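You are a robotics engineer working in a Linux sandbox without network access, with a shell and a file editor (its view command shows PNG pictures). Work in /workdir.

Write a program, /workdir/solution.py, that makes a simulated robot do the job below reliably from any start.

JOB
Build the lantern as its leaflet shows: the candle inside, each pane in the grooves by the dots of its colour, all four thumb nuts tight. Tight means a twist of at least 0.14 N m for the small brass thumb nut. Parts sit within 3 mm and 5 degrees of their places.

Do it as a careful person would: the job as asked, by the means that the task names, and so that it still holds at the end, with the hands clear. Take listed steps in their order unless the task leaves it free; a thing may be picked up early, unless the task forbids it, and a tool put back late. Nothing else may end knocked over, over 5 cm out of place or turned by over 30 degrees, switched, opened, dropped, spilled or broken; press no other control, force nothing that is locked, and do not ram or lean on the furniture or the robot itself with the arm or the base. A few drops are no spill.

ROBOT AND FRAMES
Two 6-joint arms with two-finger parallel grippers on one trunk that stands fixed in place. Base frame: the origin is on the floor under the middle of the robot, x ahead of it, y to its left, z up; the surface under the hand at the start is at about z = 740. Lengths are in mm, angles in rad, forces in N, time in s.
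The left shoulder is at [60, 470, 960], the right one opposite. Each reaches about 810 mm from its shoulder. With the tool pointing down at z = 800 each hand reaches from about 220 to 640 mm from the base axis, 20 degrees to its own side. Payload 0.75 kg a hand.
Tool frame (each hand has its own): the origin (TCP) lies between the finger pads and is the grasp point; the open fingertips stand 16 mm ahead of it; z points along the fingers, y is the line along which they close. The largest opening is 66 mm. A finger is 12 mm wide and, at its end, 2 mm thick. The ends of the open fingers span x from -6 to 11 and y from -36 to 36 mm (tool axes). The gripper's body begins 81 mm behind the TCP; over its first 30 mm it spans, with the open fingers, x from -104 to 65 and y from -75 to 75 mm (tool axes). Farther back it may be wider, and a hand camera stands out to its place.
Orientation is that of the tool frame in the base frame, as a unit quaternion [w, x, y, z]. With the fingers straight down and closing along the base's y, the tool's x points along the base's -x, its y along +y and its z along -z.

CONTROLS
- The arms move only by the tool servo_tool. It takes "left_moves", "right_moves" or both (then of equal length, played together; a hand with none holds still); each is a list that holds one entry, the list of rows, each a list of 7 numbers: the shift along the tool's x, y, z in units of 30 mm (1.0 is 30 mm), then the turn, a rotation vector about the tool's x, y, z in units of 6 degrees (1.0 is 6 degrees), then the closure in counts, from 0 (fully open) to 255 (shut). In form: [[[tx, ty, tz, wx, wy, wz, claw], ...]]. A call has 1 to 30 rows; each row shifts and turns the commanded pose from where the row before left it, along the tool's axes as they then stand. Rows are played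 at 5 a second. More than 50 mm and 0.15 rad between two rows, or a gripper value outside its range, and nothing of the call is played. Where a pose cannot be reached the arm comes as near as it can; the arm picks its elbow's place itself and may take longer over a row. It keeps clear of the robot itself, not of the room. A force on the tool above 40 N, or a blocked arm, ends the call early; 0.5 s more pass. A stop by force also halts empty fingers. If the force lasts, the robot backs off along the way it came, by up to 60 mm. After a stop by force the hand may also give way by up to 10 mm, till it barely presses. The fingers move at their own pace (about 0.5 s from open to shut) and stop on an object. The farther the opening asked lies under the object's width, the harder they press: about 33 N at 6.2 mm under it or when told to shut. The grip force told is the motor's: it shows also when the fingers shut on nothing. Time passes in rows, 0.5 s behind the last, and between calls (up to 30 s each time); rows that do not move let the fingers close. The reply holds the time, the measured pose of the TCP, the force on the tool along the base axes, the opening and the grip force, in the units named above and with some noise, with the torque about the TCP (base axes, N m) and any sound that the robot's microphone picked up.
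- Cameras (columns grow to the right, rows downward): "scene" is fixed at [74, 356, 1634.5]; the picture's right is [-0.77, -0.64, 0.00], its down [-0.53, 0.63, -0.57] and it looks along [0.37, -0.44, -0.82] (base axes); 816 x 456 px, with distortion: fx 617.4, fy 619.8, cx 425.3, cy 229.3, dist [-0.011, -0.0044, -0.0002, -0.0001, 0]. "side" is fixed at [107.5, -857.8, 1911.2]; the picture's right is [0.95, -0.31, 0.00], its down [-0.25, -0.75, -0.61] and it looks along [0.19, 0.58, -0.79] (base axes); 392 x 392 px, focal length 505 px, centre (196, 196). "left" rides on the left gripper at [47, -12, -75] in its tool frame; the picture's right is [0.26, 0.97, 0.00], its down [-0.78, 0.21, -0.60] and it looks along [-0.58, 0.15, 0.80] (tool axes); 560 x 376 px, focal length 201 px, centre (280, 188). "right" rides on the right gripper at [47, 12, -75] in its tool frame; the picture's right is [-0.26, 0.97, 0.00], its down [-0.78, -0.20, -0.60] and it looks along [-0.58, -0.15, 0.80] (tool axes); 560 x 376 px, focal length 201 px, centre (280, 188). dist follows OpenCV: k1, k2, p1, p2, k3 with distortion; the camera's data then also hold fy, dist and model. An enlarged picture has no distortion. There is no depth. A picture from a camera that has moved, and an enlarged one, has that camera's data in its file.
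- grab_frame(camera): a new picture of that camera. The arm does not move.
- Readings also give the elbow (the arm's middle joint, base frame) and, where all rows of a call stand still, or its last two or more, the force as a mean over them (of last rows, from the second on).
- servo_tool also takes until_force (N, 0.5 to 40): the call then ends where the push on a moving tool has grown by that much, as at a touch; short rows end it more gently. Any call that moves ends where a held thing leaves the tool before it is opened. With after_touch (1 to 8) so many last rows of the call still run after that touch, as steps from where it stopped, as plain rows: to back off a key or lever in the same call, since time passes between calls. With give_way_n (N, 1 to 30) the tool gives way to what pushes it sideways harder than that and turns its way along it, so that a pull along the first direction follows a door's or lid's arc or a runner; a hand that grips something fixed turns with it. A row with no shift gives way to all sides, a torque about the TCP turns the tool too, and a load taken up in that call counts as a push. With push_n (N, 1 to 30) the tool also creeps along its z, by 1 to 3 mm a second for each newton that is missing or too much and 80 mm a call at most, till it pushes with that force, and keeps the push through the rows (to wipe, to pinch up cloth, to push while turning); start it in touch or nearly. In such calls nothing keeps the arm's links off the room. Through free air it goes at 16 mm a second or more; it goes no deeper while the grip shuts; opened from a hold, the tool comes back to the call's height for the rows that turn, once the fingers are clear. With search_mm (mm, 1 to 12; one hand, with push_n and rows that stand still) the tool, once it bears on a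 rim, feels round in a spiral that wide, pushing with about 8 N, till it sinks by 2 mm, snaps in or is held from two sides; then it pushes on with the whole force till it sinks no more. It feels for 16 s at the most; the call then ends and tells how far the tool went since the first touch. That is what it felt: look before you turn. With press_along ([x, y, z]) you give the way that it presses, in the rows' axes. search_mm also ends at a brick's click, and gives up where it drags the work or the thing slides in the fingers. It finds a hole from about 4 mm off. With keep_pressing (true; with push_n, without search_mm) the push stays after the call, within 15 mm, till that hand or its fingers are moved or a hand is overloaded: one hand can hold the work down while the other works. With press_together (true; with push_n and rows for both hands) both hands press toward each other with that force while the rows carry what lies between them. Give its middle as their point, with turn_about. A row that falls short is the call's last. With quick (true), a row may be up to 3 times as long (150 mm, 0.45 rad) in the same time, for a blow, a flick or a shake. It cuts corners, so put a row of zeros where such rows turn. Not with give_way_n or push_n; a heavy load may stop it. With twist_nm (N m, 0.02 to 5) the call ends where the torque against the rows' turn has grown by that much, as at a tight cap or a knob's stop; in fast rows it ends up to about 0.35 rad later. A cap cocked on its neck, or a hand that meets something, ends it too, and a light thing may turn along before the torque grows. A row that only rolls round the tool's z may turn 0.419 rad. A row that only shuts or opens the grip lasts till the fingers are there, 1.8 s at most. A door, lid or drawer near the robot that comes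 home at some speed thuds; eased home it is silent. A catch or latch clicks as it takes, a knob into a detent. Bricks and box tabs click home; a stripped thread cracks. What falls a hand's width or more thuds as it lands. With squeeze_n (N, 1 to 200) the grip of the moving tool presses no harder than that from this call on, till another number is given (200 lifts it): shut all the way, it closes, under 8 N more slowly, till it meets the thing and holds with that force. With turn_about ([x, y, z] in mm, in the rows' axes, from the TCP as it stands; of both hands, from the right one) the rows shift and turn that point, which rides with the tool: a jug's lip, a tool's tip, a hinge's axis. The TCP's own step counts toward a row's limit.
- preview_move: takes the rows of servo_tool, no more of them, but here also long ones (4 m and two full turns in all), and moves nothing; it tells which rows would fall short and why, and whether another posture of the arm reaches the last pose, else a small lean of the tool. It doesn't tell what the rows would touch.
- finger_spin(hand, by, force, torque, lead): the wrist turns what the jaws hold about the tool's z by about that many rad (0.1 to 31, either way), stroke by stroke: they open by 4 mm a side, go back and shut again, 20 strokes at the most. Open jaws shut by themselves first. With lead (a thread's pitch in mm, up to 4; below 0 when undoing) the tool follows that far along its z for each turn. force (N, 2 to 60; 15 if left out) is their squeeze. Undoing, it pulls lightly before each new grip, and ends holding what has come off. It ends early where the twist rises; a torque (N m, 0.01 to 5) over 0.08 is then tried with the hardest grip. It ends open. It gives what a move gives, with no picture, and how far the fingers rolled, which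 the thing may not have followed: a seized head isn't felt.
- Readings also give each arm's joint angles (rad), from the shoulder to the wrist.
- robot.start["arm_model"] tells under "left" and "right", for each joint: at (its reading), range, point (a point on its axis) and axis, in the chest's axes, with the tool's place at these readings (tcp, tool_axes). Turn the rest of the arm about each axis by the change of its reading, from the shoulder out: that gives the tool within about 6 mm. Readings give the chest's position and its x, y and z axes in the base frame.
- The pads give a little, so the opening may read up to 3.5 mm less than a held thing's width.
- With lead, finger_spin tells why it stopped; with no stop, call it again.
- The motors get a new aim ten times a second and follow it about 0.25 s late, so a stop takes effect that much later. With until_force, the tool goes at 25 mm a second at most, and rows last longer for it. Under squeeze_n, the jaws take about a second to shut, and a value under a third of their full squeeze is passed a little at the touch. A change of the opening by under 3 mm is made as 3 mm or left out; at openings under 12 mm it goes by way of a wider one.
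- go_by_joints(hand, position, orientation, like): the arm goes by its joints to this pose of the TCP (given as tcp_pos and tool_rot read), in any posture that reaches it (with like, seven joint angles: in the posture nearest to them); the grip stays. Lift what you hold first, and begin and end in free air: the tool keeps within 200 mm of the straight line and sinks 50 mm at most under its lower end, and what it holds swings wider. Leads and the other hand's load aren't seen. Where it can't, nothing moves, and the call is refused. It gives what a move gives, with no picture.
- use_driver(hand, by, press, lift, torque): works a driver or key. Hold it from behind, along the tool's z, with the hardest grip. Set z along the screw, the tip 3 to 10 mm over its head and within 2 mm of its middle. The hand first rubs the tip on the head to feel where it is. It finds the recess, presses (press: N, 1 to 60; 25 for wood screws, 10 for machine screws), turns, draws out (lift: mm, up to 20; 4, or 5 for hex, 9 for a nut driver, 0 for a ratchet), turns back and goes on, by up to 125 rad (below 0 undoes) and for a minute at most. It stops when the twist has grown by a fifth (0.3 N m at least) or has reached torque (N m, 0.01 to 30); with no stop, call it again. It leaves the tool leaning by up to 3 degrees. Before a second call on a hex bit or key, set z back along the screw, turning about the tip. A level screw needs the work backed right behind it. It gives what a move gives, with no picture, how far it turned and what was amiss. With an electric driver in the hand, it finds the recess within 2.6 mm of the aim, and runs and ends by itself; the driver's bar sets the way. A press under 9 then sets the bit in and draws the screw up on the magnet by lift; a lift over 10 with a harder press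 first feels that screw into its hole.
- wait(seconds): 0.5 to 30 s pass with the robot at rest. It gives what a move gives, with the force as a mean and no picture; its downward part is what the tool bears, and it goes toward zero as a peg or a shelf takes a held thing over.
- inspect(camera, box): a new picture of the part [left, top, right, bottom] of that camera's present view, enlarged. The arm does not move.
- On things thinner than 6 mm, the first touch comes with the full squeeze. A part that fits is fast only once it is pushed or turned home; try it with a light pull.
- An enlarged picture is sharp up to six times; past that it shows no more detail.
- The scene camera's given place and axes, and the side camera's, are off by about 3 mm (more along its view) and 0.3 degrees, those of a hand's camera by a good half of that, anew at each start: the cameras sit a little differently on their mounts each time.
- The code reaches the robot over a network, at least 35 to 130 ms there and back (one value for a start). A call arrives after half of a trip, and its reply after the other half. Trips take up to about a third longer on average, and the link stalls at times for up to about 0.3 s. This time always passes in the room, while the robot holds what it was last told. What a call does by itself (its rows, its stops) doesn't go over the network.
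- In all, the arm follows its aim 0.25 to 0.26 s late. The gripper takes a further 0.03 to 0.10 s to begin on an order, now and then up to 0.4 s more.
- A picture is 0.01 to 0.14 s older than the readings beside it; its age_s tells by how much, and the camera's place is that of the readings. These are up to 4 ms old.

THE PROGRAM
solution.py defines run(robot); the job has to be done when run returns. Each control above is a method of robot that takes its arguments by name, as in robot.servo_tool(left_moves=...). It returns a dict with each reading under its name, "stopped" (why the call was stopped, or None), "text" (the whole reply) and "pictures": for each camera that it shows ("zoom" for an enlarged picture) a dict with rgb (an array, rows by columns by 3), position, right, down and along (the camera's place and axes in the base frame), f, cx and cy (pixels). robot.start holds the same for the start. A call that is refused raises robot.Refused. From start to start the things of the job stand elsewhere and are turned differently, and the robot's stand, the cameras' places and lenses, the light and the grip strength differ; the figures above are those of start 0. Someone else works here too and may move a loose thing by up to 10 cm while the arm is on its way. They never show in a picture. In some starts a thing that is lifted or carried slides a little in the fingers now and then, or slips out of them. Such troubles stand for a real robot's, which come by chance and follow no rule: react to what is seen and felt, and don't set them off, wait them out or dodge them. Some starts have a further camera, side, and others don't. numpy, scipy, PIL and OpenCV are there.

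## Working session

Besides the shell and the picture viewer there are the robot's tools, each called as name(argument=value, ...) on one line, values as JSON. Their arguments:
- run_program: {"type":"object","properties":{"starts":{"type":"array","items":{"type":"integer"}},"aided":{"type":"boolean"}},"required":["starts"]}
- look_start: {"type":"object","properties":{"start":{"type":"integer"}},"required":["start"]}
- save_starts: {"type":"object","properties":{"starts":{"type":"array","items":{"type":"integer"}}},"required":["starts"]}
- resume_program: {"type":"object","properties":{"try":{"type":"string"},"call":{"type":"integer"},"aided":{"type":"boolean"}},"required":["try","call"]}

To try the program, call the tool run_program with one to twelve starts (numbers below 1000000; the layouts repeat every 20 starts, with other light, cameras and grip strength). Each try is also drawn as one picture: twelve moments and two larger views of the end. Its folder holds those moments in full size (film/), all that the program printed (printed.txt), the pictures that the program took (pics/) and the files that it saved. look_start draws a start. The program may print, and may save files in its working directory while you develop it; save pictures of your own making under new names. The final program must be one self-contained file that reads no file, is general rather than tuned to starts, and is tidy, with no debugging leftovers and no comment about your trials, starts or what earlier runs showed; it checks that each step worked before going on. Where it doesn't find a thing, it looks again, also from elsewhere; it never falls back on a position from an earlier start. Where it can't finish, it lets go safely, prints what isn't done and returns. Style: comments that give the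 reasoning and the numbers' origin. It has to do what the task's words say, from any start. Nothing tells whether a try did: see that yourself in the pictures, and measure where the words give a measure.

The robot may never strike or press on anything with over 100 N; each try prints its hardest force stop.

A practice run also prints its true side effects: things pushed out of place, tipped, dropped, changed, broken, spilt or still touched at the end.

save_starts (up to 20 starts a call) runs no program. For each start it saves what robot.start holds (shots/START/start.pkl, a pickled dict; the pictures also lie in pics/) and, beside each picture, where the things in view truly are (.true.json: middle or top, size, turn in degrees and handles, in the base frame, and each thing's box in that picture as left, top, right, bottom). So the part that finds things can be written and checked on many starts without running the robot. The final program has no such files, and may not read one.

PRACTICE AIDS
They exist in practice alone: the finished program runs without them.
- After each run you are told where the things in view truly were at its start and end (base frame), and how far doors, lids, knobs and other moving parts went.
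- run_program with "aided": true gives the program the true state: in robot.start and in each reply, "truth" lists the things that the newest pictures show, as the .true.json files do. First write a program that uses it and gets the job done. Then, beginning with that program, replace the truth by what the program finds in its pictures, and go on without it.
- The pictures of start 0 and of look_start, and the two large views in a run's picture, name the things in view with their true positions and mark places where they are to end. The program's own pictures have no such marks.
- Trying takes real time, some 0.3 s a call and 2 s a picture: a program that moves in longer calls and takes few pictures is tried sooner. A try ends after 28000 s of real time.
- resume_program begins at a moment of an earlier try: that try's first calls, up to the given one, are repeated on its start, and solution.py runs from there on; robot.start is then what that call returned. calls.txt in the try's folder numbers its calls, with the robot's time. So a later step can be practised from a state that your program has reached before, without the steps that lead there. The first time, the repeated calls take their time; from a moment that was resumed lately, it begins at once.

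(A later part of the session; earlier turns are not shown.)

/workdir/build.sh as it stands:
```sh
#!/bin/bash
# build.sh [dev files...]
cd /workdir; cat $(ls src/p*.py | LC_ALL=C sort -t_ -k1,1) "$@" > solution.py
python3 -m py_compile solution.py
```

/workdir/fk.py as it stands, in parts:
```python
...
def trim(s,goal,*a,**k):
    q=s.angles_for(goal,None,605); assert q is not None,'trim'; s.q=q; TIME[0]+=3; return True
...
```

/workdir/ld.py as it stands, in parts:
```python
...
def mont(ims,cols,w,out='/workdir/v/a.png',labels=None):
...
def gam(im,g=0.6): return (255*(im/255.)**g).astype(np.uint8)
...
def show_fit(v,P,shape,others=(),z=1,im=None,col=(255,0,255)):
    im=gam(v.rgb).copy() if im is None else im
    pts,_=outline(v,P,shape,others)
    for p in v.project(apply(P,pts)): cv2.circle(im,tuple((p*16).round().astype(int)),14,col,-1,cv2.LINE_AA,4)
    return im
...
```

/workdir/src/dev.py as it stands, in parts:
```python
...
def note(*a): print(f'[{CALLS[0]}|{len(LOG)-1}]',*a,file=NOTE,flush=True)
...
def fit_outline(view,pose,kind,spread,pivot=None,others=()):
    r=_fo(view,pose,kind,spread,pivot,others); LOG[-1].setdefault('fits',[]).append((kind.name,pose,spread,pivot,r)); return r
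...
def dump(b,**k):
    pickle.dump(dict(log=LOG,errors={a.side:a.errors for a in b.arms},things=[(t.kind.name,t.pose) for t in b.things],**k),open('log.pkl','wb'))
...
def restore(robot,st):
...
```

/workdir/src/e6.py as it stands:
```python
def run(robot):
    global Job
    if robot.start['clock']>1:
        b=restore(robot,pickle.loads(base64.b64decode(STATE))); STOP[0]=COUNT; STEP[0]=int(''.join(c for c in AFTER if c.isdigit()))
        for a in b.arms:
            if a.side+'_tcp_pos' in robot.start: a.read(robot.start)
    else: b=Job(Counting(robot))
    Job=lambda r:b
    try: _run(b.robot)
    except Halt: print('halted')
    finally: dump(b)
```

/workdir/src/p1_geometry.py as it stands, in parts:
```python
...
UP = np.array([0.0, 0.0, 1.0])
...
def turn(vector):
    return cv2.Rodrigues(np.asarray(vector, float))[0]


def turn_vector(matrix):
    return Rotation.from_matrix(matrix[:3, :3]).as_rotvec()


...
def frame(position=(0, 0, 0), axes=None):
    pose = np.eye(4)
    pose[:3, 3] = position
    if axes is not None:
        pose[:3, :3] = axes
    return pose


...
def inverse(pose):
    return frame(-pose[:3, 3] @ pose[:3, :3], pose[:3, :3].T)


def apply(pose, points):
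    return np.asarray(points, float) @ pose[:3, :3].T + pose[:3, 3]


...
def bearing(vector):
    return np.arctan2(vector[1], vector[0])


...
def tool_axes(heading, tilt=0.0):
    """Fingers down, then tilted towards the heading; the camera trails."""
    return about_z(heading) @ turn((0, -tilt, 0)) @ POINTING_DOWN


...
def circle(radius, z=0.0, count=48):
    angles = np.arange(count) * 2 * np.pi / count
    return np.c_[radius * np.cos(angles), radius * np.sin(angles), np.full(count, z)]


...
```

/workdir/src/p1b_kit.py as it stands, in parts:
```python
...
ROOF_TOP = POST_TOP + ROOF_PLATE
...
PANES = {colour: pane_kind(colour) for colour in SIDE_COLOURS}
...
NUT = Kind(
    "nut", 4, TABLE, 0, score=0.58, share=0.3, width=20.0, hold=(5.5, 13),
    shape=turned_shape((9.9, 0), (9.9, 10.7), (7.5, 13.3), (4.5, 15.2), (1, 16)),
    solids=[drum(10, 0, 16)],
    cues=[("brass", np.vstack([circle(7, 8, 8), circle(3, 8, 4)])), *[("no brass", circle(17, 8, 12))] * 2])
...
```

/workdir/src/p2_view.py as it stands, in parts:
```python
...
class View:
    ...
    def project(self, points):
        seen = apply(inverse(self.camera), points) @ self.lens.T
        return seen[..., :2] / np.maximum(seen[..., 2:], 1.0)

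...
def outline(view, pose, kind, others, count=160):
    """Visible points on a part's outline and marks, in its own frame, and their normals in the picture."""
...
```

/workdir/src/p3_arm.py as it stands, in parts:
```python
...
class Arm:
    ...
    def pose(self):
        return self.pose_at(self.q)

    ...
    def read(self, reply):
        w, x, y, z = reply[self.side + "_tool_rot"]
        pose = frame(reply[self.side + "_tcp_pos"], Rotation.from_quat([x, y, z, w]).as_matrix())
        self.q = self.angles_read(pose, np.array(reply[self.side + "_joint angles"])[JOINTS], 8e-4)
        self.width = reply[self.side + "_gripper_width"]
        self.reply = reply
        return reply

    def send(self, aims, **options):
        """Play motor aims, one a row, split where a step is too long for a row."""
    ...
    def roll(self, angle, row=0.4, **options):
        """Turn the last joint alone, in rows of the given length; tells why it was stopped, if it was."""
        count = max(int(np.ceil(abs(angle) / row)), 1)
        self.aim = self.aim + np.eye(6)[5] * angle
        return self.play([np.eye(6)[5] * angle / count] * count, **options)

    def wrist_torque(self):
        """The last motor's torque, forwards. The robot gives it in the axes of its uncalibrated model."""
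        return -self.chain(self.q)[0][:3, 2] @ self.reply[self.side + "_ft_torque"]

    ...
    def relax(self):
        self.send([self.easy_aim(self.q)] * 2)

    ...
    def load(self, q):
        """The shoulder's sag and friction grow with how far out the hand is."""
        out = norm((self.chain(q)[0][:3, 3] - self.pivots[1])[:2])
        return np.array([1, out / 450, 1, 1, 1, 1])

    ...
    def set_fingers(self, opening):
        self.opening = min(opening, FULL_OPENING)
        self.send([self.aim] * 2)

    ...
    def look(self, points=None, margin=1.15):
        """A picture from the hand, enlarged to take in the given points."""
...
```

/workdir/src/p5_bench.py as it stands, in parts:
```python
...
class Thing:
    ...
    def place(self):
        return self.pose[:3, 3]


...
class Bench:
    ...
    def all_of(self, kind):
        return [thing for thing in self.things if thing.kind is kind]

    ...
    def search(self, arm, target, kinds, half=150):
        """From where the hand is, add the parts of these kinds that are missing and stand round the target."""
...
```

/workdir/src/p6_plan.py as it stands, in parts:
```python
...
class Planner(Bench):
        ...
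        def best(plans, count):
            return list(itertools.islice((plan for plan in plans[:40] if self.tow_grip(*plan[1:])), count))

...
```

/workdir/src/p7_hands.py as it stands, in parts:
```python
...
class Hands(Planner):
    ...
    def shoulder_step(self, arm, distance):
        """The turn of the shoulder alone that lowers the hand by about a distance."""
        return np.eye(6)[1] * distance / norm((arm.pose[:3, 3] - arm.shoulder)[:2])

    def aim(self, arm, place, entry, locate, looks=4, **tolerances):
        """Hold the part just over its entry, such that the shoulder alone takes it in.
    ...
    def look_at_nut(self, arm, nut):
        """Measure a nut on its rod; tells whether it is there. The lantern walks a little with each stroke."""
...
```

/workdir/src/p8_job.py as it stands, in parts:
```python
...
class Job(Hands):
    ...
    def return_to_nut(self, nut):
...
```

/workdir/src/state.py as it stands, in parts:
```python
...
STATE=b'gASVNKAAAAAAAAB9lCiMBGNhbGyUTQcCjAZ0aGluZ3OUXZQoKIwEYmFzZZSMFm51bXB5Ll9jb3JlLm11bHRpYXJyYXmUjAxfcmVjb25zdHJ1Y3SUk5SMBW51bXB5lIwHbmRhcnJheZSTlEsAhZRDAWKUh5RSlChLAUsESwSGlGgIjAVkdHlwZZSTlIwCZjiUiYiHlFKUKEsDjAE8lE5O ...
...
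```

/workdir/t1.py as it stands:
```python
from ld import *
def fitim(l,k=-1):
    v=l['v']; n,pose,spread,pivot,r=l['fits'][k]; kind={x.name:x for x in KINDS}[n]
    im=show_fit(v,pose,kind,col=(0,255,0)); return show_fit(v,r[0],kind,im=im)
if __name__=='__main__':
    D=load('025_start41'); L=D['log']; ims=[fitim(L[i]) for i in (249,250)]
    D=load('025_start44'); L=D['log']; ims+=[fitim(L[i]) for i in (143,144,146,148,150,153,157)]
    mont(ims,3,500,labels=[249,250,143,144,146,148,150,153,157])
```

```bash
cd /workdir && sed -n '/^def outline/,$p' src/p2_view.py
```

```text
def outline(view, pose, kind, others, count=160):
    """Visible points on a part's outline and marks, in its own frame, and their normals in the picture."""
    shape = kind.shape
    pixels = view.project(apply(pose, shape))
    first = cv2.convexHull(pixels.astype(np.float32), returnPoints=False)[:, 0]
    second = np.roll(first, -1)
    sides = pixels[second] - pixels[first]
    ends = np.r_[0, np.cumsum(norm(sides))]
    side, share = np.divmod(np.interp((np.arange(count) + 0.5) / count * ends[-1], ends, range(len(ends))), 1)
    side = side.astype(int)
    points = shape[first[side]] + share[:, None] * (shape[second[side]] - shape[first[side]])
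    along = sides[side]
    if kind.marks is not None:
        at, way, face = kind.marks.transpose(1, 0, 2)
        facing = (unit(apply(inverse(pose), view.camera[:3, 3]) - at) * face).sum(axis=1) > 0.15
        at, way = at[facing], way[facing]
        points = np.vstack([points, at])
        along = np.vstack([along, view.project(apply(pose, at + 0.1 * way)) - view.project(apply(pose, at))])
    seen = view.sees(apply(pose, points), others)
    return points[seen], (unit(along)[:, ::-1] * (1, -1))[seen]


def edge_maps(view):
    """For 12 directions, how clearly the colour changes along it at each pixel.

    A value of 1 is a few times the picture's own grain and wood texture.
    """
    image = cv2.GaussianBlur(np.sqrt(view.rgb.astype(np.float32)), (0, 0), 1.2)
    dx, dy = cv2.Sobel(image, -1, 1, 0), cv2.Sobel(image, -1, 0, 1)
    xx, xy, yy = (dx * dx).sum(axis=2), (dx * dy).sum(axis=2), (dy * dy).sum(axis=2)
    grain = 3 * np.sqrt(np.median(xx + yy)) + 0.2
    angles = np.arange(12) * np.pi / 12
    along = np.array([np.sqrt(np.maximum(c * c * xx + 2 * c * s * xy + s * s * yy, 0))
                      for c, s in zip(np.cos(angles), np.sin(angles))], np.float32)
    return np.maximum(along - np.roll(along, 6, axis=0), 0) / np.float32(grain)


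def direction_of(normals):
    return np.round(np.arctan2(normals[:, 1], normals[:, 0]) * 12 / np.pi).astype(int) % 12


def fit_outline(view, pose, kind, spread, pivot=None, others=()):
    """Fit a part's outline to the picture's edges: (pose, share of the outline that was found).

    spread tells how far the pose may be off, as shifts and turns in the axes
    of the pivot, which is the part's own frame if left out. A random search
    that narrows in three rounds comes first, then least squares.
    """
    pivot = pose if pivot is None else pivot
    held, spread, maps = inverse(pivot) @ pose, np.maximum(spread, 1e-6), edge_maps(view)
    scale, chance = view.scale_at(apply(pose, kind.shape.mean(axis=0))), np.random.default_rng(0)
    best = np.zeros((1, 6))
    for count, wide, blur in ((8000, 1, 0.8), (3000, 0.25, 0.45), (2000, 0.08, 0.25)):
        points, normals = outline(view, nudged(pivot, best[0]) @ held, kind, others)
        if len(points) < 25:
            return pose, 0.0
        soft = np.array([cv2.GaussianBlur(m / (m + 1), (0, 0), max(blur * scale, 0.7)) for m in maps])
        soft[:, [0, -1]] = soft[:, :, [0, -1]] = 0
        steps = best[np.arange(count) % len(best)] + chance.normal(size=(count, 6)) * spread * wide
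        moved = apply(held, points) @ Rotation.from_rotvec(steps[:, 3:]).inv().as_matrix() + steps[:, None, :3]
        pixels = np.clip(view.project(apply(pivot, moved)).round(), 0, view.size - 1).astype(int)
        score = soft[direction_of(normals), pixels[..., 1], pixels[..., 0]].mean(axis=1)
        best = steps[np.argsort(-score * (1 - 0.01 * norm(steps / spread) ** 2))[:40]]
    step = best[0]
    for reach in (0.8, 0.5, 0.3):
        points, normals = outline(view, nudged(pivot, step) @ held, kind, others)
        if len(points) < 25:
            return pose, 0.0
        pixels = view.project(apply(nudged(pivot, step) @ held, points))
        offsets = np.linspace(-1, 1, 21) * max(reach * scale, 2)
        across = pixels[:, None] + normals[:, None] * offsets[:, None]
        layers = np.broadcast_to(direction_of(normals)[:, None], across.shape[:2])
        profile = ndimage.map_coordinates(maps, [layers, across[..., 1], across[..., 0]], order=1)
        top = profile.argmax(axis=1)
        strength = profile.max(axis=1) * (top % 20 > 0)
        edges, weight = pixels + normals * offsets[top, None], np.sqrt(strength / (strength + 1))

        def misses(trial):
            off = ((view.project(apply(nudged(pivot, trial) @ held, points)) - edges) * normals).sum(axis=1)
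            return np.r_[off * weight, trial / spread]

        fit = least_squares(misses, step, loss="soft_l1", x_scale=spread)
        step = fit.x
    found = (abs(fit.fun[:-6]) < max(0.25 * scale, 1) * weight) & (strength > 0.4)
    return nudged(pivot, step) @ held, found.mean()
```

```bash
cd /workdir && cat > t2.py <<'E'
from t1 import *
D=load('027_start56'); L=D['log']; ims=[]
def rel(P): return np.r_[P[:3,3],np.degrees(turn_vector(P))].round(1)
K=PANES['green']
g0=inverse(L[120]['v'].tool)@L[120]['fits'][0][1]
print('guess',apply(g0,UP*93),g0[:3,3])
for i in (120,121,123):
    v=L[i]['v']; best=None
    for sp in ((3,.5,3,.03,.05,.03),(4,1,4,.05,.15,.05),(6,1,6,.03,.3,.03)):
        P,s=fit_outline(v,v.tool@g0,K,np.array(sp),v.tool)
        print(i,round(s,2),rel(inverse(v.tool)@P@inverse(g0)))
        if best is None or s>best[1]: best=(P,s)
    im=show_fit(v,best[0],K,z=2); ims.append(im[:440,420:780])
    if i==120: ims.append(cv2.resize(v.rgb,None,fx=2,fy=2,interpolation=cv2.INTER_CUBIC)[:440,420:780])
mont(ims,4,380)
E
python3 t2.py
```

```text
guess [-29.74   0.    23.48] [56.67  0.   57.88]
120 0.52 [ 1.1 -0.7 -0.1 -1.4 -7.1 -0.8]
120 0.52 [  6.9  -0.7  -3.2  -1.3 -14.7  -0.8]
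120 0.57 [ 12.3  -1.4  -5.7  -1.6 -18.9  -0.5]
121 0.48 [-0.6 -0.6  1.7 -1.3 -1.8 -1.2]
121 0.44 [ 3.4 -2.1 -1.9 -2.  -5.3 -0.2]
121 0.54 [ 7.2 -2.6 -3.8 -2.2 -8.3  0. ]
123 0.34 [ 1.5 -1.1 -0.4 -1.8 -3.2 -1.1]
123 0.52 [ 0.3 -3.3  0.1 -2.9 -7.5 -0.1]
123 0.51 [ 2.  -3.2 -0.4 -2.8 -8.4 -0. ]
```

View /workdir/v/a.png

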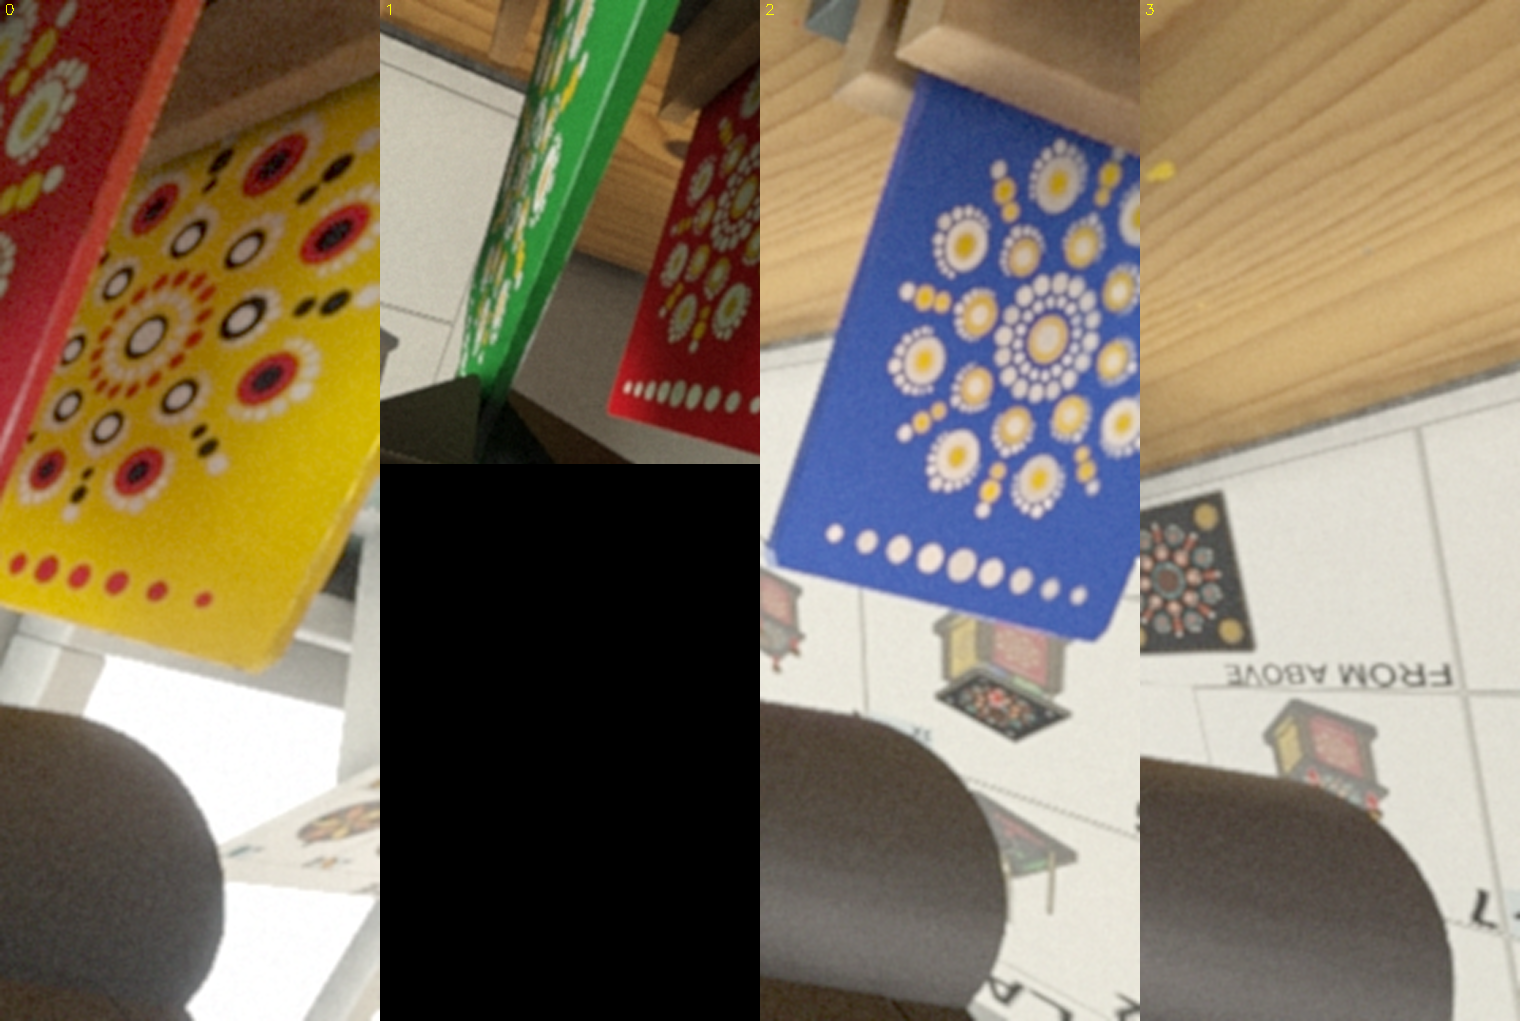

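```bash
cd /workdir && sed -n '/^def show_fit/,$p' ld.py | head -12; cat > t2.py <<'E'
from t1 import *
D=load('027_start56'); L=D['log']; ims=[]
def rel(P): return np.r_[P[:3,3],np.degrees(turn_vector(P))].round(1)
K=PANES['green']
g0=inverse(L[120]['v'].tool)@L[120]['fits'][0][1]
def sf(v,P,z=2,col=(255,0,255)):
    im=cv2.resize(gam(v.rgb),None,fx=z,fy=z,interpolation=cv2.INTER_CUBIC)
    for p in v.project(apply(P,outline(v,P,K,())[0])): cv2.circle(im,tuple(((p+.5)*z).round().astype(int).tolist()),1,col,-1)
    return im[:440,420:780]
for i in (120,121,123):
    v=L[i]['v']; R=[]
    for a in np.radians([-60,-45,-30,-15,0,15,30,45]):
        P,s=fit_outline(v,v.tool@frame(UP*0,turn((0,a,0)))@g0,K,np.array((3,.6,3,.015,.12,.015)),v.tool)
        R.append((s,P)); print(i,round(np.degrees(a)),round(s,2),rel(inverse(v.tool)@P@inverse(g0)))
    ims.append(sf(v,max(R,key=lambda r:r[0])[1]))
    if i==120: ims.append(sf(v,v.tool@g0,col=(0,0,255)))
mont(ims,4,380)
E
python3 t2.py
```

```text
def show_fit(v,P,shape,others=(),z=1,im=None,col=(255,0,255)):
    im=gam(v.rgb).copy() if im is None else im
    pts,_=outline(v,P,shape,others)
    for p in v.project(apply(P,pts)): cv2.circle(im,tuple((p*16).round().astype(int)),14,col,-1,cv2.LINE_AA,4)
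    return im
import json
def layout(n):
    th={}
    for f in glob.glob(f'/workdir/shots/{n%20}/pics/000_*.true.json'):
        for t in json.load(open(f))['things']: th[(t['name'],tuple(t['centre']))]=t
    out={}
    for t in th.values():
120 -60 0.6 [  1.8  -0.1   0.2  -1.  -43.3  -1.6]
120 -45 0.57 [  0.   -0.3   0.6  -1.  -41.5  -1.4]
120 -30 0.69 [  2.   -0.3  -0.5  -1.6 -20.4  -2.1]
120 -15 0.55 [  8.4  -0.3  -1.6  -1.1 -17.3  -0.7]
120 0 0.58 [  5.3  -0.3  -0.9  -1.1 -12.8  -0.9]
120 15 0.61 [ 0.8 -0.5  3.  -0.7 15.6  0.6]
120 30 0.96 [ 1.2 -0.6 10.9 -0.8 44.7 -0.5]
120 45 0.91 [ 0.8 -0.8 10.8 -0.9 45.6 -0.6]
121 -60 0.4 [  4.7   0.1   0.    0.3 -56.6  -0.4]
121 -45 0.51 [  7.3   0.1  -0.1  -0.6 -40.   -1.2]
121 -30 0.63 [  0.6  -0.4   0.7  -1.6 -18.   -1.8]
121 -15 0.64 [  0.1  -0.5   0.7  -1.7 -17.2  -1.8]
121 0 0.46 [ 2.1 -1.1  0.1 -1.6 -4.7 -0.8]
121 15 0.58 [ 0.2 -0.2  1.2 -0.1 29.3  0.7]
121 30 0.69 [ 7.6 -0.2  4.6 -0.4 37.5  0.2]
121 45 0.73 [ 5.  -0.3  5.6 -0.4 39.5 -0.2]
123 -60 0.38 [  3.4  -0.    0.1  -0.3 -52.2  -1.1]
123 -45 0.45 [  4.2  -0.    0.   -0.6 -32.8  -1.3]
123 -30 0.64 [  1.   -0.3   0.4  -1.5 -17.3  -1.8]
123 -15 0.67 [  0.7  -0.4   0.1  -1.6 -16.3  -1.9]
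123 0 0.46 [  8.5  -0.4  -1.7  -1.2 -11.9  -1. ]
123 15 0.49 [ 0.3 -0.3  1.2  0.1 28.2  1.3]
123 30 0.82 [ 5.  -0.2  8.8 -0.4 41.7  0.2]
123 45 0.83 [ 6.  -0.2  8.3 -0.5 42.4  0.1]
```

View /workdir/v/a.png

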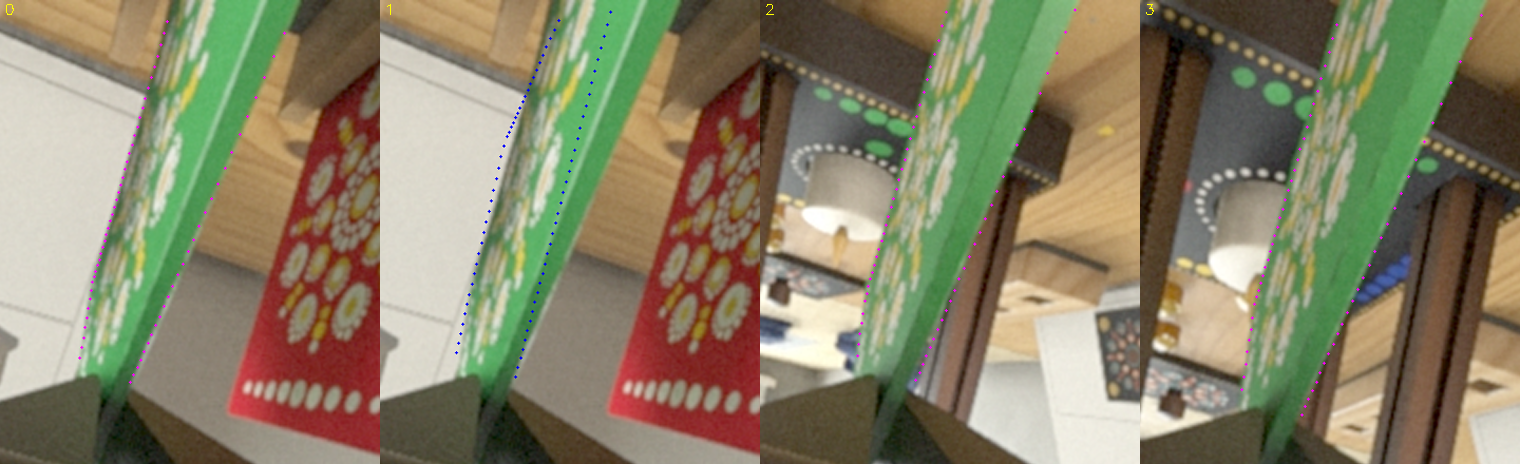

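```bash
cd /workdir && grep -B7 -A12 -m1 'held thing left' runs/027_start51/note.txt | cut -c1-210; echo; grep -B6 -A3 "nut doesn't show in" runs/027_start51/note.txt | cut -c1-200; head -5 runs/027_start51/calls.txt | cut -c1-200; ls runs/027_start51 | grep -v ck_
```

```text
[473|146] height_over 4.2 off [ 0.9  2.4  4.2  0.5 -0.1 -0.2] F [0.6, 0.4, 12.1]
[477|147] shows_in_place red pane True []
[477|147] == checkpoint 12red clock 743.9
[479|148] look_at_base [ 426.  -162.6  762.3   -0.3   -0.   156.9] [54, 3, 19, 19]
[482|149] look_again roof [ 333.3 -502.4] moved 0.1 [21]
[482|149] trim [ 0.  -0.9 -0.   0.2  0.3 -0.2] -> [ 0.  -0.9 -0.   0.2  0.3 -0.2] 0 True
[484|149] trim [ 0.3  0.8 -1.1 -0.2  0.2 -0.1] -> [ 0.2  1.1 -0.6 -0.2  0.2  0.2] 1 True
[486|149] !! servo_tool ['stopped in row 7 (right hand): the held thing left the tool; the commanded pose is now the measured one']
[486|149] TROUBLE 13roof Trouble("the right arm's move ended early: stopped in row 7 (right hand): the held thing left the tool; the commanded pose is now the measured one") advance set_roof take rise follow se
[495|152] survey [('bas', 426, -163), ('nut', 284, -331), ('nut', 371, -269), ('nut', 296, -396), ('nut', 483, -285), ('pos', 451, -224), ('pos', 488, -138), ('lea', 550, -227), ('pos', 364, -187), ('pos', 401,
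[495|152] == checkpoint 15survey clock 771.0
[497|153] look_at_base [ 426.1 -162.8  762.1   -0.2   -0.   156.9] [56, 3, 29, 29]
[500|154] look_again roof [ 331.  -503.5] moved 0.1 [21]
[500|154] trim [-0.   1.3 -0.   0.2 -0.3  0.1] -> [-0.   1.3 -0.   0.2 -0.3  0.1] 0 True
[502|154] trim [ 1.2 -1.5 -1.6 -0.1 -0.1  0.2] -> [-0.3 -1.2  0.8  0.1  0.3  0.2] 1 True
[505|155] look_at_load roof at [ 0.8 -0.4 11.5] foot [ 0.8 -0.3 19.5] lean [-0.4 -0.3] w 24.9 [17]
[507|156] look_at_load roof at [ 0.7 -0.3 11.6] foot [ 0.8 -0.3 19.6] lean [-0.3 -0.3] w 24.9 [17]
[509|156] trim [ 0.3 -1.  -1.5  0.3 -0.2 -0.2] -> [-0.2  0.1  0.3  0.5 -0.3 -0.1] 1 True
[510|157] look_at_load roof at [ 0.7 -0.3 11.6] foot [ 0.8 -0.3 19.6] lean [-0.4 -0.3] w 24.9 [17]
[519|157] trim [ 0.7  0.3  0.8  0.5 -0.4 -0.1] -> [-0.2 -0.3 -0.3  0.3  0.3  0.2] 9 True

[796|206] look_at_load nut at [-6.7 -1.5 12.6] foot [-6.7 -1.5 18.1] lean [-0.3 -0. ] w 18.9 [0.59, 0.56, 0.56]
[799|206] trim [-4.1 -2.8 -2.2 -0.1  0.3  1.2] -> [-0.  -0.  -0.7  0.3  0.1  4.4] 3 True
[800|207] look_at_roof [ 432.3 -171.6  762.     0.     0.2  150.9] [14, 0, 0, 0]
[801|208] look_at_load nut at [-1.3 -0.4 14. ] foot [-1.3 -0.4 19.5] lean [-0.3  0. ] w 18.9 [0.81]
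[805|208] trim [6.  1.8 1.  0.3 0.1 4.4] -> [ 0.6 -0.1 -0.3  0.3  0.4  1.4] 4 True
[806|209] look_at_roof [ 432.5 -171.4  761.8    0.     0.1  150.9] [15, 0, 0, 0]
[807|210] TROUBLE 18nut Trouble("the nut doesn't show in the right hand") advance set_nut start_nut enter aim look_at_load
[811|211] look_at_load nut at [-1.5 -0.6 14.6] foot [-1.5 -0.6 20.1] lean [-0.3  0. ] w 18.9 [0.89]
[812|211] height_over 3.0 off [ 1.4  0.7  3.   0.2 -0.4 -0.3] F [2.7, 0.8, 4.8]
[813|211] height_over 1.6 off [ 0.1 -0.1  1.6 -0.1 -0.   0.1] F [-2.5, -1.2, 2.2]
1 2.4 s go_by_joints
2 3.5 s go_by_joints
3 6.5 s servo_tool
4 6.6 s inspect
5 8.2 s inspect
calls.txt
film
film.png
log.pkl
note.txt
pics
printed.txt
solution.py
```

```bash
cd /workdir && cat > t2.py <<'E'
from t1 import *
import glob
ims=[];lab=[];S=[]
for r in sorted(glob.glob('runs/027_*')):
    D=load(r[5:]); L=D['log']
    for i,l in enumerate(L):
        f=l.get('fits')
        if f and f[0][0]=='nut' and f[0][3] is not None:
            b=int(np.argmax([x[-1][1] for x in f])); h=inverse(l['v'].tool)@f[b][-1][0]
            S.append((f[0][-1][1],f[b][-1][1],*h[:3,3]))
            if f[0][-1][1]<.66: ims.append(fitim(l,b)[20:330,120:440]); lab.append(f'{r[-2:]}/{i} {f[0][-1][1]:.2f} {f[b][-1][1]:.2f} {h[:3,3].round().astype(int)}')
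S=np.array(S); print(len(S),np.percentile(S,[0,5,25,50,75,95,100],axis=0).round(2)); print(len(ims))
mont(ims[::max(1,len(ims)//18)][:18],6,260,labels=lab[::max(1,len(ims)//18)][:18])
E
python3 t2.py
```

```text
193 [[ 0.47  0.47 -6.7  -1.53 14.97]
 [ 0.66  0.67 -2.24 -0.87 18.62]
 [ 0.74  0.75 -1.51 -0.73 19.17]
 [ 0.81  0.82 -1.   -0.61 19.69]
 [ 0.85  0.85 -0.67 -0.46 20.2 ]
 [ 0.89  0.89  0.16  0.08 20.95]
 [ 0.92  0.92  0.65  0.22 22.36]]
9
```

View /workdir/v/a.png

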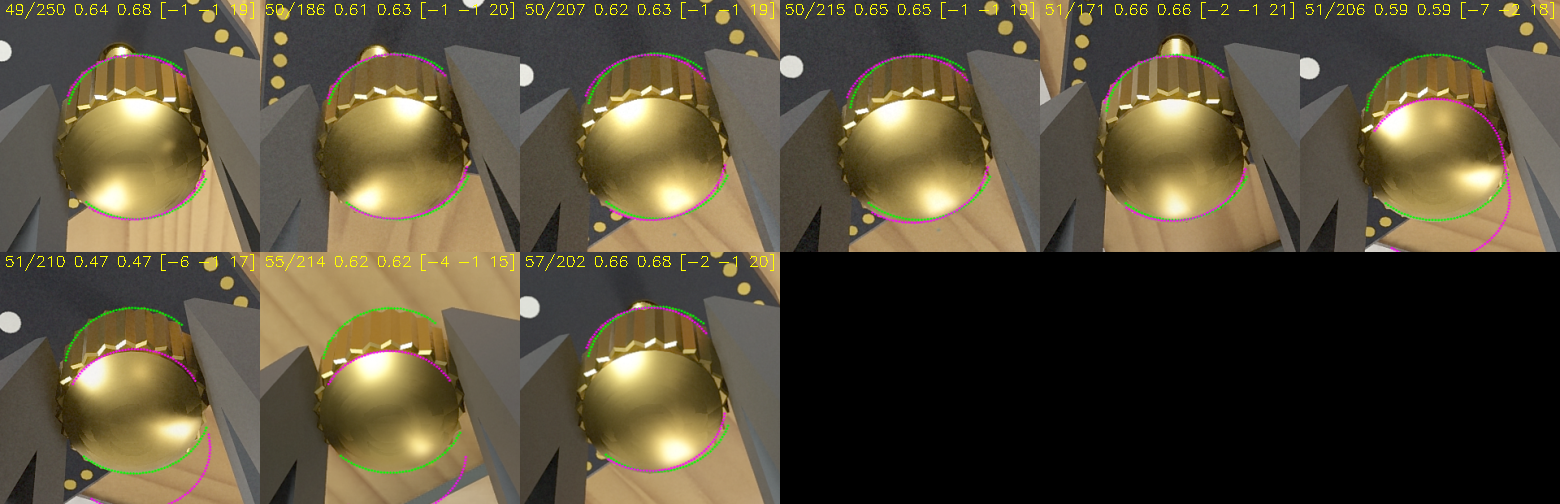

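```bash
cd /workdir && python3 - <<'E'
import re,glob,numpy as np
np.set_printoptions(precision=3,suppress=True,linewidth=200)
for f in sorted(glob.glob('runs/027_*/note.txt')):
    L=open(f).read().split('\n'); free=[];back=[]; cur=[]; rows=[]; nut=[]
    for l in L:
        m=re.search(r'roll (\S+) q (\S+) T (\S+) (\w+)',l)
        if m:
            a,T=float(m.group(1)),float(m.group(3))
            if a>3 and m.group(4)=='False': free.append(T)
            if a<-3: back.append(T)
            if abs(a-.11)<.005: cur.append(T)
        m=re.search(r'twist (\S+) w (\S+) grip (\S+)',l)
        if m: nut.append((float(m.group(1)),float(m.group(2)),float(m.group(3)),cur)); cur=[]
        if 'tighten' in l: rows.append(nut); nut=[]
    if not rows: continue
    print(f[9:16],'free %.3f+-%.3f back %.3f+-%.3f'%(np.mean(free),np.std(free),np.mean(back),np.std(back)),'grip',np.mean([n[2] for r in rows for n in r]).round(1),' | '.join(' '.join('%.2f'%n[0] for n in r) for r in rows))
    if f[14:16] in('59','51'):
        for r in rows[:3]:
            for n in r: print('     ',np.array(n[3]),n[1])
            print()
E
```

```text
start48 free 0.043+-0.029 back -0.007+-0.024 grip 23.9 0.13 0.12 0.10 0.10 0.11 0.13 | 0.17 0.13 0.13 0.14 0.15 0.12 | 0.13 0.11 0.11 0.10 0.13 0.13 | 0.10 0.12 0.15 0.17
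start49 free 0.032+-0.026 back -0.005+-0.026 grip 33.1 0.16 0.16 0.16 0.14 0.17 | 0.00 0.20 0.14 0.19 | 0.17 0.14 0.15 0.17 | 0.16 0.17
start50 free 0.030+-0.030 back 0.002+-0.029 grip 33.3 0.17 0.20 | 0.19 0.20 | 0.20 0.16 0.18 | 0.27 0.21
start51 free 0.023+-0.023 back -0.000+-0.024 grip 25.0 0.08 0.12 0.11 0.14 0.14 0.18 | 0.08 0.09 0.11 0.10 0.11 0.10 | 0.16 0.16 0.16 0.13 0.14 0.17 | 0.18 0.19
      [0.158 0.157 0.169 0.072 0.063] 18.5
      [0.173 0.133 0.194 0.125 0.114] 18.6
      [0.139 0.115 0.164 0.16  0.075] 18.7
      [0.208 0.149 0.138 0.223 0.124] 18.7
      [0.161 0.163 0.181 0.198 0.109] 18.7
      [0.196 0.157 0.196 0.242 0.17 ] 18.8

      [0.121 0.181 0.149 0.115 0.052] 18.5
      [0.174 0.097 0.163 0.102 0.091] 18.5
      [0.148 0.143 0.156 0.141 0.101] 18.7
      [0.164 0.093 0.145 0.115 0.104] 18.7
      [0.144 0.093 0.164 0.155 0.098] 18.7
      [0.162 0.135 0.125 0.146 0.112] 18.7

      [0.195 0.216 0.224 0.181 0.155] 18.8
      [0.037 0.154 0.225 0.195 0.121] 18.9
      [0.084 0.195 0.25  0.152 0.149] 18.9
      [0.139 0.168 0.22  0.133 0.107] 18.8
      [0.063 0.183 0.242 0.173 0.09 ] 18.6
      [0.097 0.158 0.216 0.167 0.197] 18.6

start52 free 0.024+-0.022 back -0.010+-0.029 grip 20.0 0.12 0.11 0.12 0.10 0.13 0.13 | 0.15 0.15 0.14 0.17 0.14 0.11 | 0.08 0.09 0.13 0.14 0.15 0.16 | 0.15 0.12 0.13 0.15 0.12 0.14
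start53 free 0.023+-0.024 back -0.005+-0.027 grip 32.9 0.24 0.26 | 0.20 0.20 | 0.16 0.17 | 0.15 0.18
start55 free 0.035+-0.023 back -0.014+-0.018 grip 33.2 0.25 0.20 | 0.21 0.18 | 0.22 0.23
start57 free 0.029+-0.029 back -0.012+-0.029 grip 33.0 0.18 0.16 0.19 | 0.18 0.17 0.15 0.18 | 0.20 0.15 0.14 0.16 0.15 0.13 | 0.22 0.21
start59 free 0.037+-0.026 back -0.014+-0.022 grip 22.1 0.11 0.12 0.12 0.10 0.12 0.12 | 0.13 0.12 0.11 0.11 0.14 0.14 | 0.15 0.10 0.10 0.10 0.11 0.11 | 0.16 0.11 0.15 0.12 0.13 0.13
      [0.113 0.055 0.099 0.171 0.129] 18.6
      [0.161 0.144 0.088 0.128 0.219] 18.6
      [0.161 0.153 0.12  0.112 0.186] 18.6
      [0.129 0.134 0.131 0.128 0.131] 19.0
      [0.167 0.175 0.139 0.12  0.171] 19.0
      [0.155 0.186 0.176 0.098 0.161] 19.0

      [0.119 0.15  0.144 0.207 0.125] 18.6
      [0.133 0.125 0.07  0.225 0.144] 18.6
      [0.158 0.118 0.055 0.164 0.195] 18.6
      [0.172 0.115 0.092 0.125 0.195] 18.6
      [0.172 0.13  0.143 0.17  0.169] 18.6
      [0.167 0.147 0.078 0.197 0.224] 18.6

      [0.122 0.211 0.182 0.182 0.172] 19.0
      [0.134 0.212 0.162 0.111 0.113] 19.0
      [0.112 0.148 0.158 0.119 0.098] 19.0
      [0.105 0.194 0.11  0.165 0.114] 19.0
      [0.071 0.154 0.221 0.08  0.101] 19.0
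      [0.044 0.133 0.146 0.117 0.134] 19.0
```

```bash
cd /workdir && cat src/e8.py res.sh; ls runs/027_start52/ | grep ck_ | tr '\n' ' '; grep -n 'checkpoint' runs/027_start52/note.txt | tail -7 | cut -c1-100; grep -E 'roll|twist|grip_nut' runs/027_start52/note.txt | sed -n 1,32p | cut -c1-130
```

```text
def ty(b):
    n=[t for t in b.robot.truth if 'nut' in t['name'] and t['centre'][2]>800]
    base=[t for t in b.robot.truth if 'roof' in t['name']]
    return [t['yaw'] for t in n],[t['yaw'] for t in base]
def st(b,arm,tag):
    r=arm.reply; tz=-arm.pose[:3,2]@r['right_ft_torque']; F=arm.pose[:3,:3].T@r['right_ft_force']
    note('X',tag,f"q5 {arm.q[5]:.3f} lag {1e3*(arm.aim[5]-arm.q[5]):.0f} Tz {tz:.2f} F {F.round(1)} w {arm.width} g {r['right_grip_force']} tcp {arm.pose[:3,3].round(1)}",ty(b))
def regrip(b,arm,nut,q6,height=18.5):
    arm.set_fingers(NUT.width+12); arm.roll(q6-arm.aim[5]); b.look_at_nut(arm,nut)
    goal=frame((*nut.place[:2],ROOF_TOP+height),tool_axes(bearing(arm.pose[:3,1])-np.pi/2))
    arm.trim(goal,across=0.6,height=0.7,lean_deg=1.5,yaw_deg=9); arm.relax(); arm.set_fingers(0)
    st(b,arm,f'regrip {apply(inverse(arm.pose),nut.place).round(1)}')
def run(robot):
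    b=restore(robot,pickle.loads(base64.b64decode(STATE))); arm=b.right
    for a in b.arms: a.read(robot.start)
    try:
        b.visit_base(arm); nut=b.start_nut(); total=0
        for k in range(12):
            q0=arm.q[5]; stop=arm.roll(WRIST_TURN-arm.aim[5],twist_nm=0.05); total+=arm.q[5]-q0
            st(b,arm,f'stroke {total:.1f} {bool(stop)}')
            nut.pose[2,3]=max(nut.place[2]-PITCH*(arm.q[5]-q0)/6.28,ROOF_TOP)
            b.grip_nut_anew(arm,nut)
            if stop and total>30: break
        regrip(b,arm,nut,0); arm.roll(-0.9); st(b,arm,'back'); regrip(b,arm,nut,0)
        for k in range(22): arm.roll(0.06); st(b,arm,'slow')
        for trial in range(12):
            regrip(b,arm,nut,(0,-2,1.5)[trial//4],(18.5,17)[trial%2]); arm.roll(-0.8,row=0.2); st(b,arm,'back'); arm.roll(0.35,row=0.2)
            arm.roll(0.8,row=(0.4,0.08)[trial//2%2]); st(b,arm,f'style {trial//2%2}')
            arm.read(b.robot.wait(seconds=0.5)); st(b,arm,'wait')
        note(arm.reply['text'])
    finally: dump(b)
#!/bin/bash
# res.sh RUN CHECKPOINT [COUNT] : builds solution.py that resumes after the checkpoint; prints the call number
cd /workdir; python3 - "$@" <<'P'
import sys,base64,pickle
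raw=open(f'runs/{sys.argv[1]}/ck_{sys.argv[2]}.pkl','rb').read()
open('src/state.py','w').write(f"import base64\nSTATE={base64.b64encode(raw)!r}\nAFTER={sys.argv[2]!r}\nCOUNT={sys.argv[3] if len(sys.argv)>3 else 99}\n"); print('call',pickle.loads(raw)['call'])
P
./build.sh src/dev.py src/state.py ${DEV:-src/e6.py}
ck_10post.pkl ck_11post.pkl ck_12green.pkl ck_13blue.pkl ck_14yellow.pkl ck_15red.pkl ck_16roof.pkl ck_17nut.pkl ck_18nut.pkl ck_19nut.pkl ck_1cal.pkl ck_20nut.pkl ck_2survey.pkl ck_5survey.pkl ck_6tow.pkl ck_7candle.pkl ck_8post.pkl ck_9post.pkl 227:[472|152] == checkpoint 14yellow clock 677.0
254:[518|164] == checkpoint 15red clock 744.5
270:[540|169] == checkpoint 16roof clock 775.4
367:[692|190] == checkpoint 17nut clock 980.0
462:[831|211] == checkpoint 18nut clock 1169.5
552:[964|231] == checkpoint 19nut clock 1357.8
643:[1090|252] == checkpoint 20nut clock 1530.3
[563|177] roll -0.90 q -0.32 T -0.158 False
[565|177] roll 3.17 q 2.83 T 0.014 False
[567|177] roll -5.70 q -2.84 T 0.003 False
[573|178] grip_nut_anew [419.4 -66.7 879.8] in hand [-0.8 -0.4 15.3] w 19.1 [0.78]
[574|178] roll 5.69 q 2.84 T 0.027 False
[576|178] roll -5.70 q -2.84 T 0.007 False
[582|179] grip_nut_anew [419.8 -66.7 879.4] in hand [-0.1 -0.  15.8] w 18.7 [0.78]
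[583|179] roll 5.69 q 2.85 T 0.069 False
[585|179] roll -5.70 q -2.84 T 0.016 False
[587|180] grip_nut_anew [420.2 -66.8 878.4] in hand [-0.2 -0.1 18. ] w 18.7 [0.73]
[588|180] roll 5.70 q 2.84 T 0.016 False
[590|180] roll -5.70 q -2.83 T -0.009 False
[594|181] grip_nut_anew [420.4 -67.1 877.6] in hand [-0.6 -0.1 16.5] w 18.7 [0.79]
[595|181] roll 5.70 q 2.84 T 0.085 False
[597|181] roll -5.70 q -2.83 T -0.009 False
[602|182] grip_nut_anew [420.7 -66.9 876.9] in hand [-0.9 -0.3 17.9] w 19.1 [0.74]
[603|182] roll 5.69 q 2.84 T -0.002 False
[605|182] roll -5.70 q -2.83 T 0.051 False
[607|183] grip_nut_anew [421.  -66.9 876.2] in hand [-1.5 -0.2 18.9] w 18.7 [0.71]
[608|183] roll 5.70 q 2.85 T 0.010 False
[610|183] roll -5.70 q -2.83 T -0.020 False
[612|184] grip_nut_anew [419.7 -66.8 876. ] in hand [-1.7 -0.2 20.3] w 18.7 [0.71]
[613|184] roll 5.70 q -2.27 T -0.112 True
[615|184] roll -0.58 q -2.86 T -0.022 False
[624|185] grip_nut_anew [420.5 -66.9 876. ] in hand [ 0.1  0.1 20. ] w 18.7 [0.72]
[625|185] roll 0.11 q -2.78 T 0.122 False
[626|185] roll 0.11 q -2.67 T 0.177 False
[627|185] roll 0.11 q -2.57 T 0.168 False
[628|185] roll 0.11 q -2.45 T 0.176 False
[629|185] roll 0.11 q -2.34 T 0.075 False
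[629|185] twist 0.115 w 18.7 grip 19.8
[631|185] roll -0.54 q -2.86 T 0.008 False
```

```bash
cd /workdir && cat > src/e9.py <<'E'
def ty(b):
    n=[t['yaw'] for t in b.robot.truth if 'nut' in t['name'] and t['centre'][2]>800]
    r=[t['yaw'] for t in b.robot.truth if 'roof' in t['name']]
    return round((n[0]-r[0]+180)%360-180,1) if n and r else None
def tq(b,arm,n=5):
    T=[arm.wrist_torque()]
    for _ in range(n): arm.read(b.robot.wait(seconds=.5)); T.append(arm.wrist_torque())
    return np.mean(T)
def st(b,arm,tag,n=0):
    T=tq(b,arm,n); r=arm.reply; F=arm.pose[:3,:3].T@r['right_ft_force']
    note('X',tag,f"q5 {arm.q[5]:.3f} lag {1e3*(arm.aim[5]-arm.q[5]):.0f} T {T:.3f} F {F.round(0)} w {arm.width} yaw",ty(b))
def regrip(b,arm,nut,q6,height=18.5,dx=0,shut=True):
    arm.set_fingers(NUT.width+12); arm.roll(q6-arm.aim[5]); b.look_at_nut(arm,nut); arm.look()
    goal=frame((*nut.place[:2],ROOF_TOP+height),tool_axes(bearing(arm.pose[:3,1])-np.pi/2))@frame((dx,0,0))
    arm.trim(goal,across=0.6,height=0.7,lean_deg=1.5,yaw_deg=9); arm.relax()
    if shut: arm.set_fingers(0)
    st(b,arm,f'  regrip {apply(inverse(arm.pose),nut.place).round(1)}')
def rows(b,arm,spec,**k):
    mv=[[0,0,0,0,0,float(a/np.radians(6)),float(255*(1-o/66))] for a,o in spec]
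    arm.aim=arm.aim+np.eye(6)[5]*sum(a for a,o in spec); arm.opening=spec[-1][1]
    if arm.read(b.robot.servo_tool(right_moves=[mv],**k))['stopped']: arm.aim=arm.q.copy()
def run(robot):
    b=restore(robot,pickle.loads(base64.b64decode(STATE))); arm=b.right
    for a in b.arms: a.read(robot.start)
    try:
        nut=[t for t in b.all_of(NUT) if t.fitted][0]
        b.return_to_nut(nut); arm.look(); st(b,arm,'start'); note([t for t in b.robot.truth if 'nut' in t['name']][:1])
        for h in (18.5,16.8,20.5):
            regrip(b,arm,nut,0,h); arm.roll(1.2,row=.2); st(b,arm,f'plain {h}')
        regrip(b,arm,nut,0)
        for k in range(16): arm.roll(0.05); st(b,arm,'slip',3)
        for k in range(2):
            regrip(b,arm,nut,-1); rows(b,arm,[(1.2,0),(0,0)],quick=True); st(b,arm,'quick')
        for k in range(3):
            regrip(b,arm,nut,-1,shut=False); rows(b,arm,[(.3,31)]*2+[(.3,0)]*4); st(b,arm,'slam')
        for dx in (-3,3,-5,5):
            regrip(b,arm,nut,0,dx=dx); arm.roll(.5,row=.2); st(b,arm,f'dx {dx}')
        regrip(b,arm,nut,0,20); arm.send([arm.aim+b.shoulder_step(arm,9)]*2); st(b,arm,'pushed'); arm.roll(.6,row=.2); st(b,arm,'push'); arm.relax()
        regrip(b,arm,nut,0); arm.roll(-0.9); st(b,arm,'back'); regrip(b,arm,nut,0)
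        for k in range(26): arm.roll(0.05); st(b,arm,'ramp',5)
        regrip(b,arm,nut,0)
        r=b.robot.finger_spin(hand='right',by=1.5,force=60,torque=0.3); arm.read(r); st(b,arm,'spin'); note(r['text'][:300])
    finally: dump(b)
E
DEV=src/e9.py ./res.sh 027_start52 17nut
```

```text
call 692
```

resume_program(try="027_start52", call=692, aided=true)

```text
start 52: the program crashed; ended at 1139 s after 156 calls; force stops 0; side effects: lantern nut0 is still touched; picture: runs/028_start52/film.png
truly, at the start (base frame, mm): weighted lantern base middle [462.0, -113.0, 812.0], turned 84.0 degrees; grooved post middle [500.0, -266.0, 800.0], turned -92.0 degrees; grooved post middle [498.0, -318.0, 800.0], turned -92.0 degrees; grooved post middle [496.0, -370.0, 800.0], turned -92.0 degrees; grooved post middle [494.0, -422.0, 800.0], turned -92.0 degrees; red pane middle [414.0, 187.0, 798.0], turned -7.0 degrees; yellow pane middle [420.0, 236.0, 798.0], turned -7.0 degrees; blue pane middle [401.0, 87.0, 798.0], turned -7.0 degrees; green pane middle [407.0, 137.0, 798.0], turned -7.0 degrees; battery candle middle [326.0, -45.0, 761.0], turned -59.0 degrees; lantern roof middle [368.0, -395.0, 759.0], turned -93.0 degrees; small brass thumb nut middle [340.0, -147.0, 748.0], turned 99.0 degrees; small brass thumb nut middle [277.0, -218.0, 748.0], turned 121.0 degrees; small brass thumb nut middle [393.0, -223.0, 748.0], turned 81.0 degrees; small brass thumb nut middle [313.0, -280.0, 748.0], turned -44.0 degrees; pane holder middle [410.0, 162.0, 753.0], turned -97.0 degrees
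truly, at the end (base frame, mm): weighted lantern base middle [410.0, -134.0, 812.0], turned 121.0 degrees; grooved post middle [394.0, -198.0, 812.0], turned -62.0 degrees; grooved post middle [346.0, -118.0, 812.0], turned -146.0 degrees; grooved post middle [475.0, -150.0, 812.0], turned -150.0 degrees; grooved post middle [426.0, -70.0, 812.0], turned -147.0 degrees; red pane middle [450.0, -110.0, 814.0], turned -59.0 degrees; yellow pane middle [387.0, -94.0, 814.0], turned 31.0 degrees; blue pane middle [371.0, -158.0, 814.0], turned 122.0 degrees; green pane middle [435.0, -174.0, 814.0], turned 31.0 degrees; battery candle middle [411.0, -133.0, 779.0], turned -73.0 degrees; lantern roof middle [410.0, -134.0, 885.0], turned -59.0 degrees; small brass thumb nut middle [426.0, -70.0, 884.0], turned -62.0 degrees; small brass thumb nut middle [277.0, -218.0, 748.0], turned 121.0 degrees; small brass thumb nut middle [442.0, -305.0, 748.0], turned 99.0 degrees; small brass thumb nut middle [313.0, -280.0, 748.0], turned -44.0 degrees; leaflet middle [646.0, -90.0, 873.0], turned -90.0 degrees
Traceback (most recent call last):
  File "solution.py", line 2328, in run
    regrip(b,arm,nut,-1); rows(b,arm,[(1.2,0),(0,0)],quick=True); st(b,arm,'quick')
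                          ~~~~^^^^^^^^^^^^^^^^^^^^^^^^^^^^^^^^^^
  File "solution.py", line 2316, in rows
    if arm.read(b.robot.servo_tool(right_moves=[mv],**k))['stopped']: arm.aim=arm.q.copy()
                ~~~~~~~~~~~~~~~~~~^^^^^^^^^^^^^^^^^^^^^^
  File "solution.py", line 2222, in g
    CALLS[0]+=1; r=f(**k)
                   ~^^^^^
Refused: row 1 steps farther than a row can; nothing moved
```

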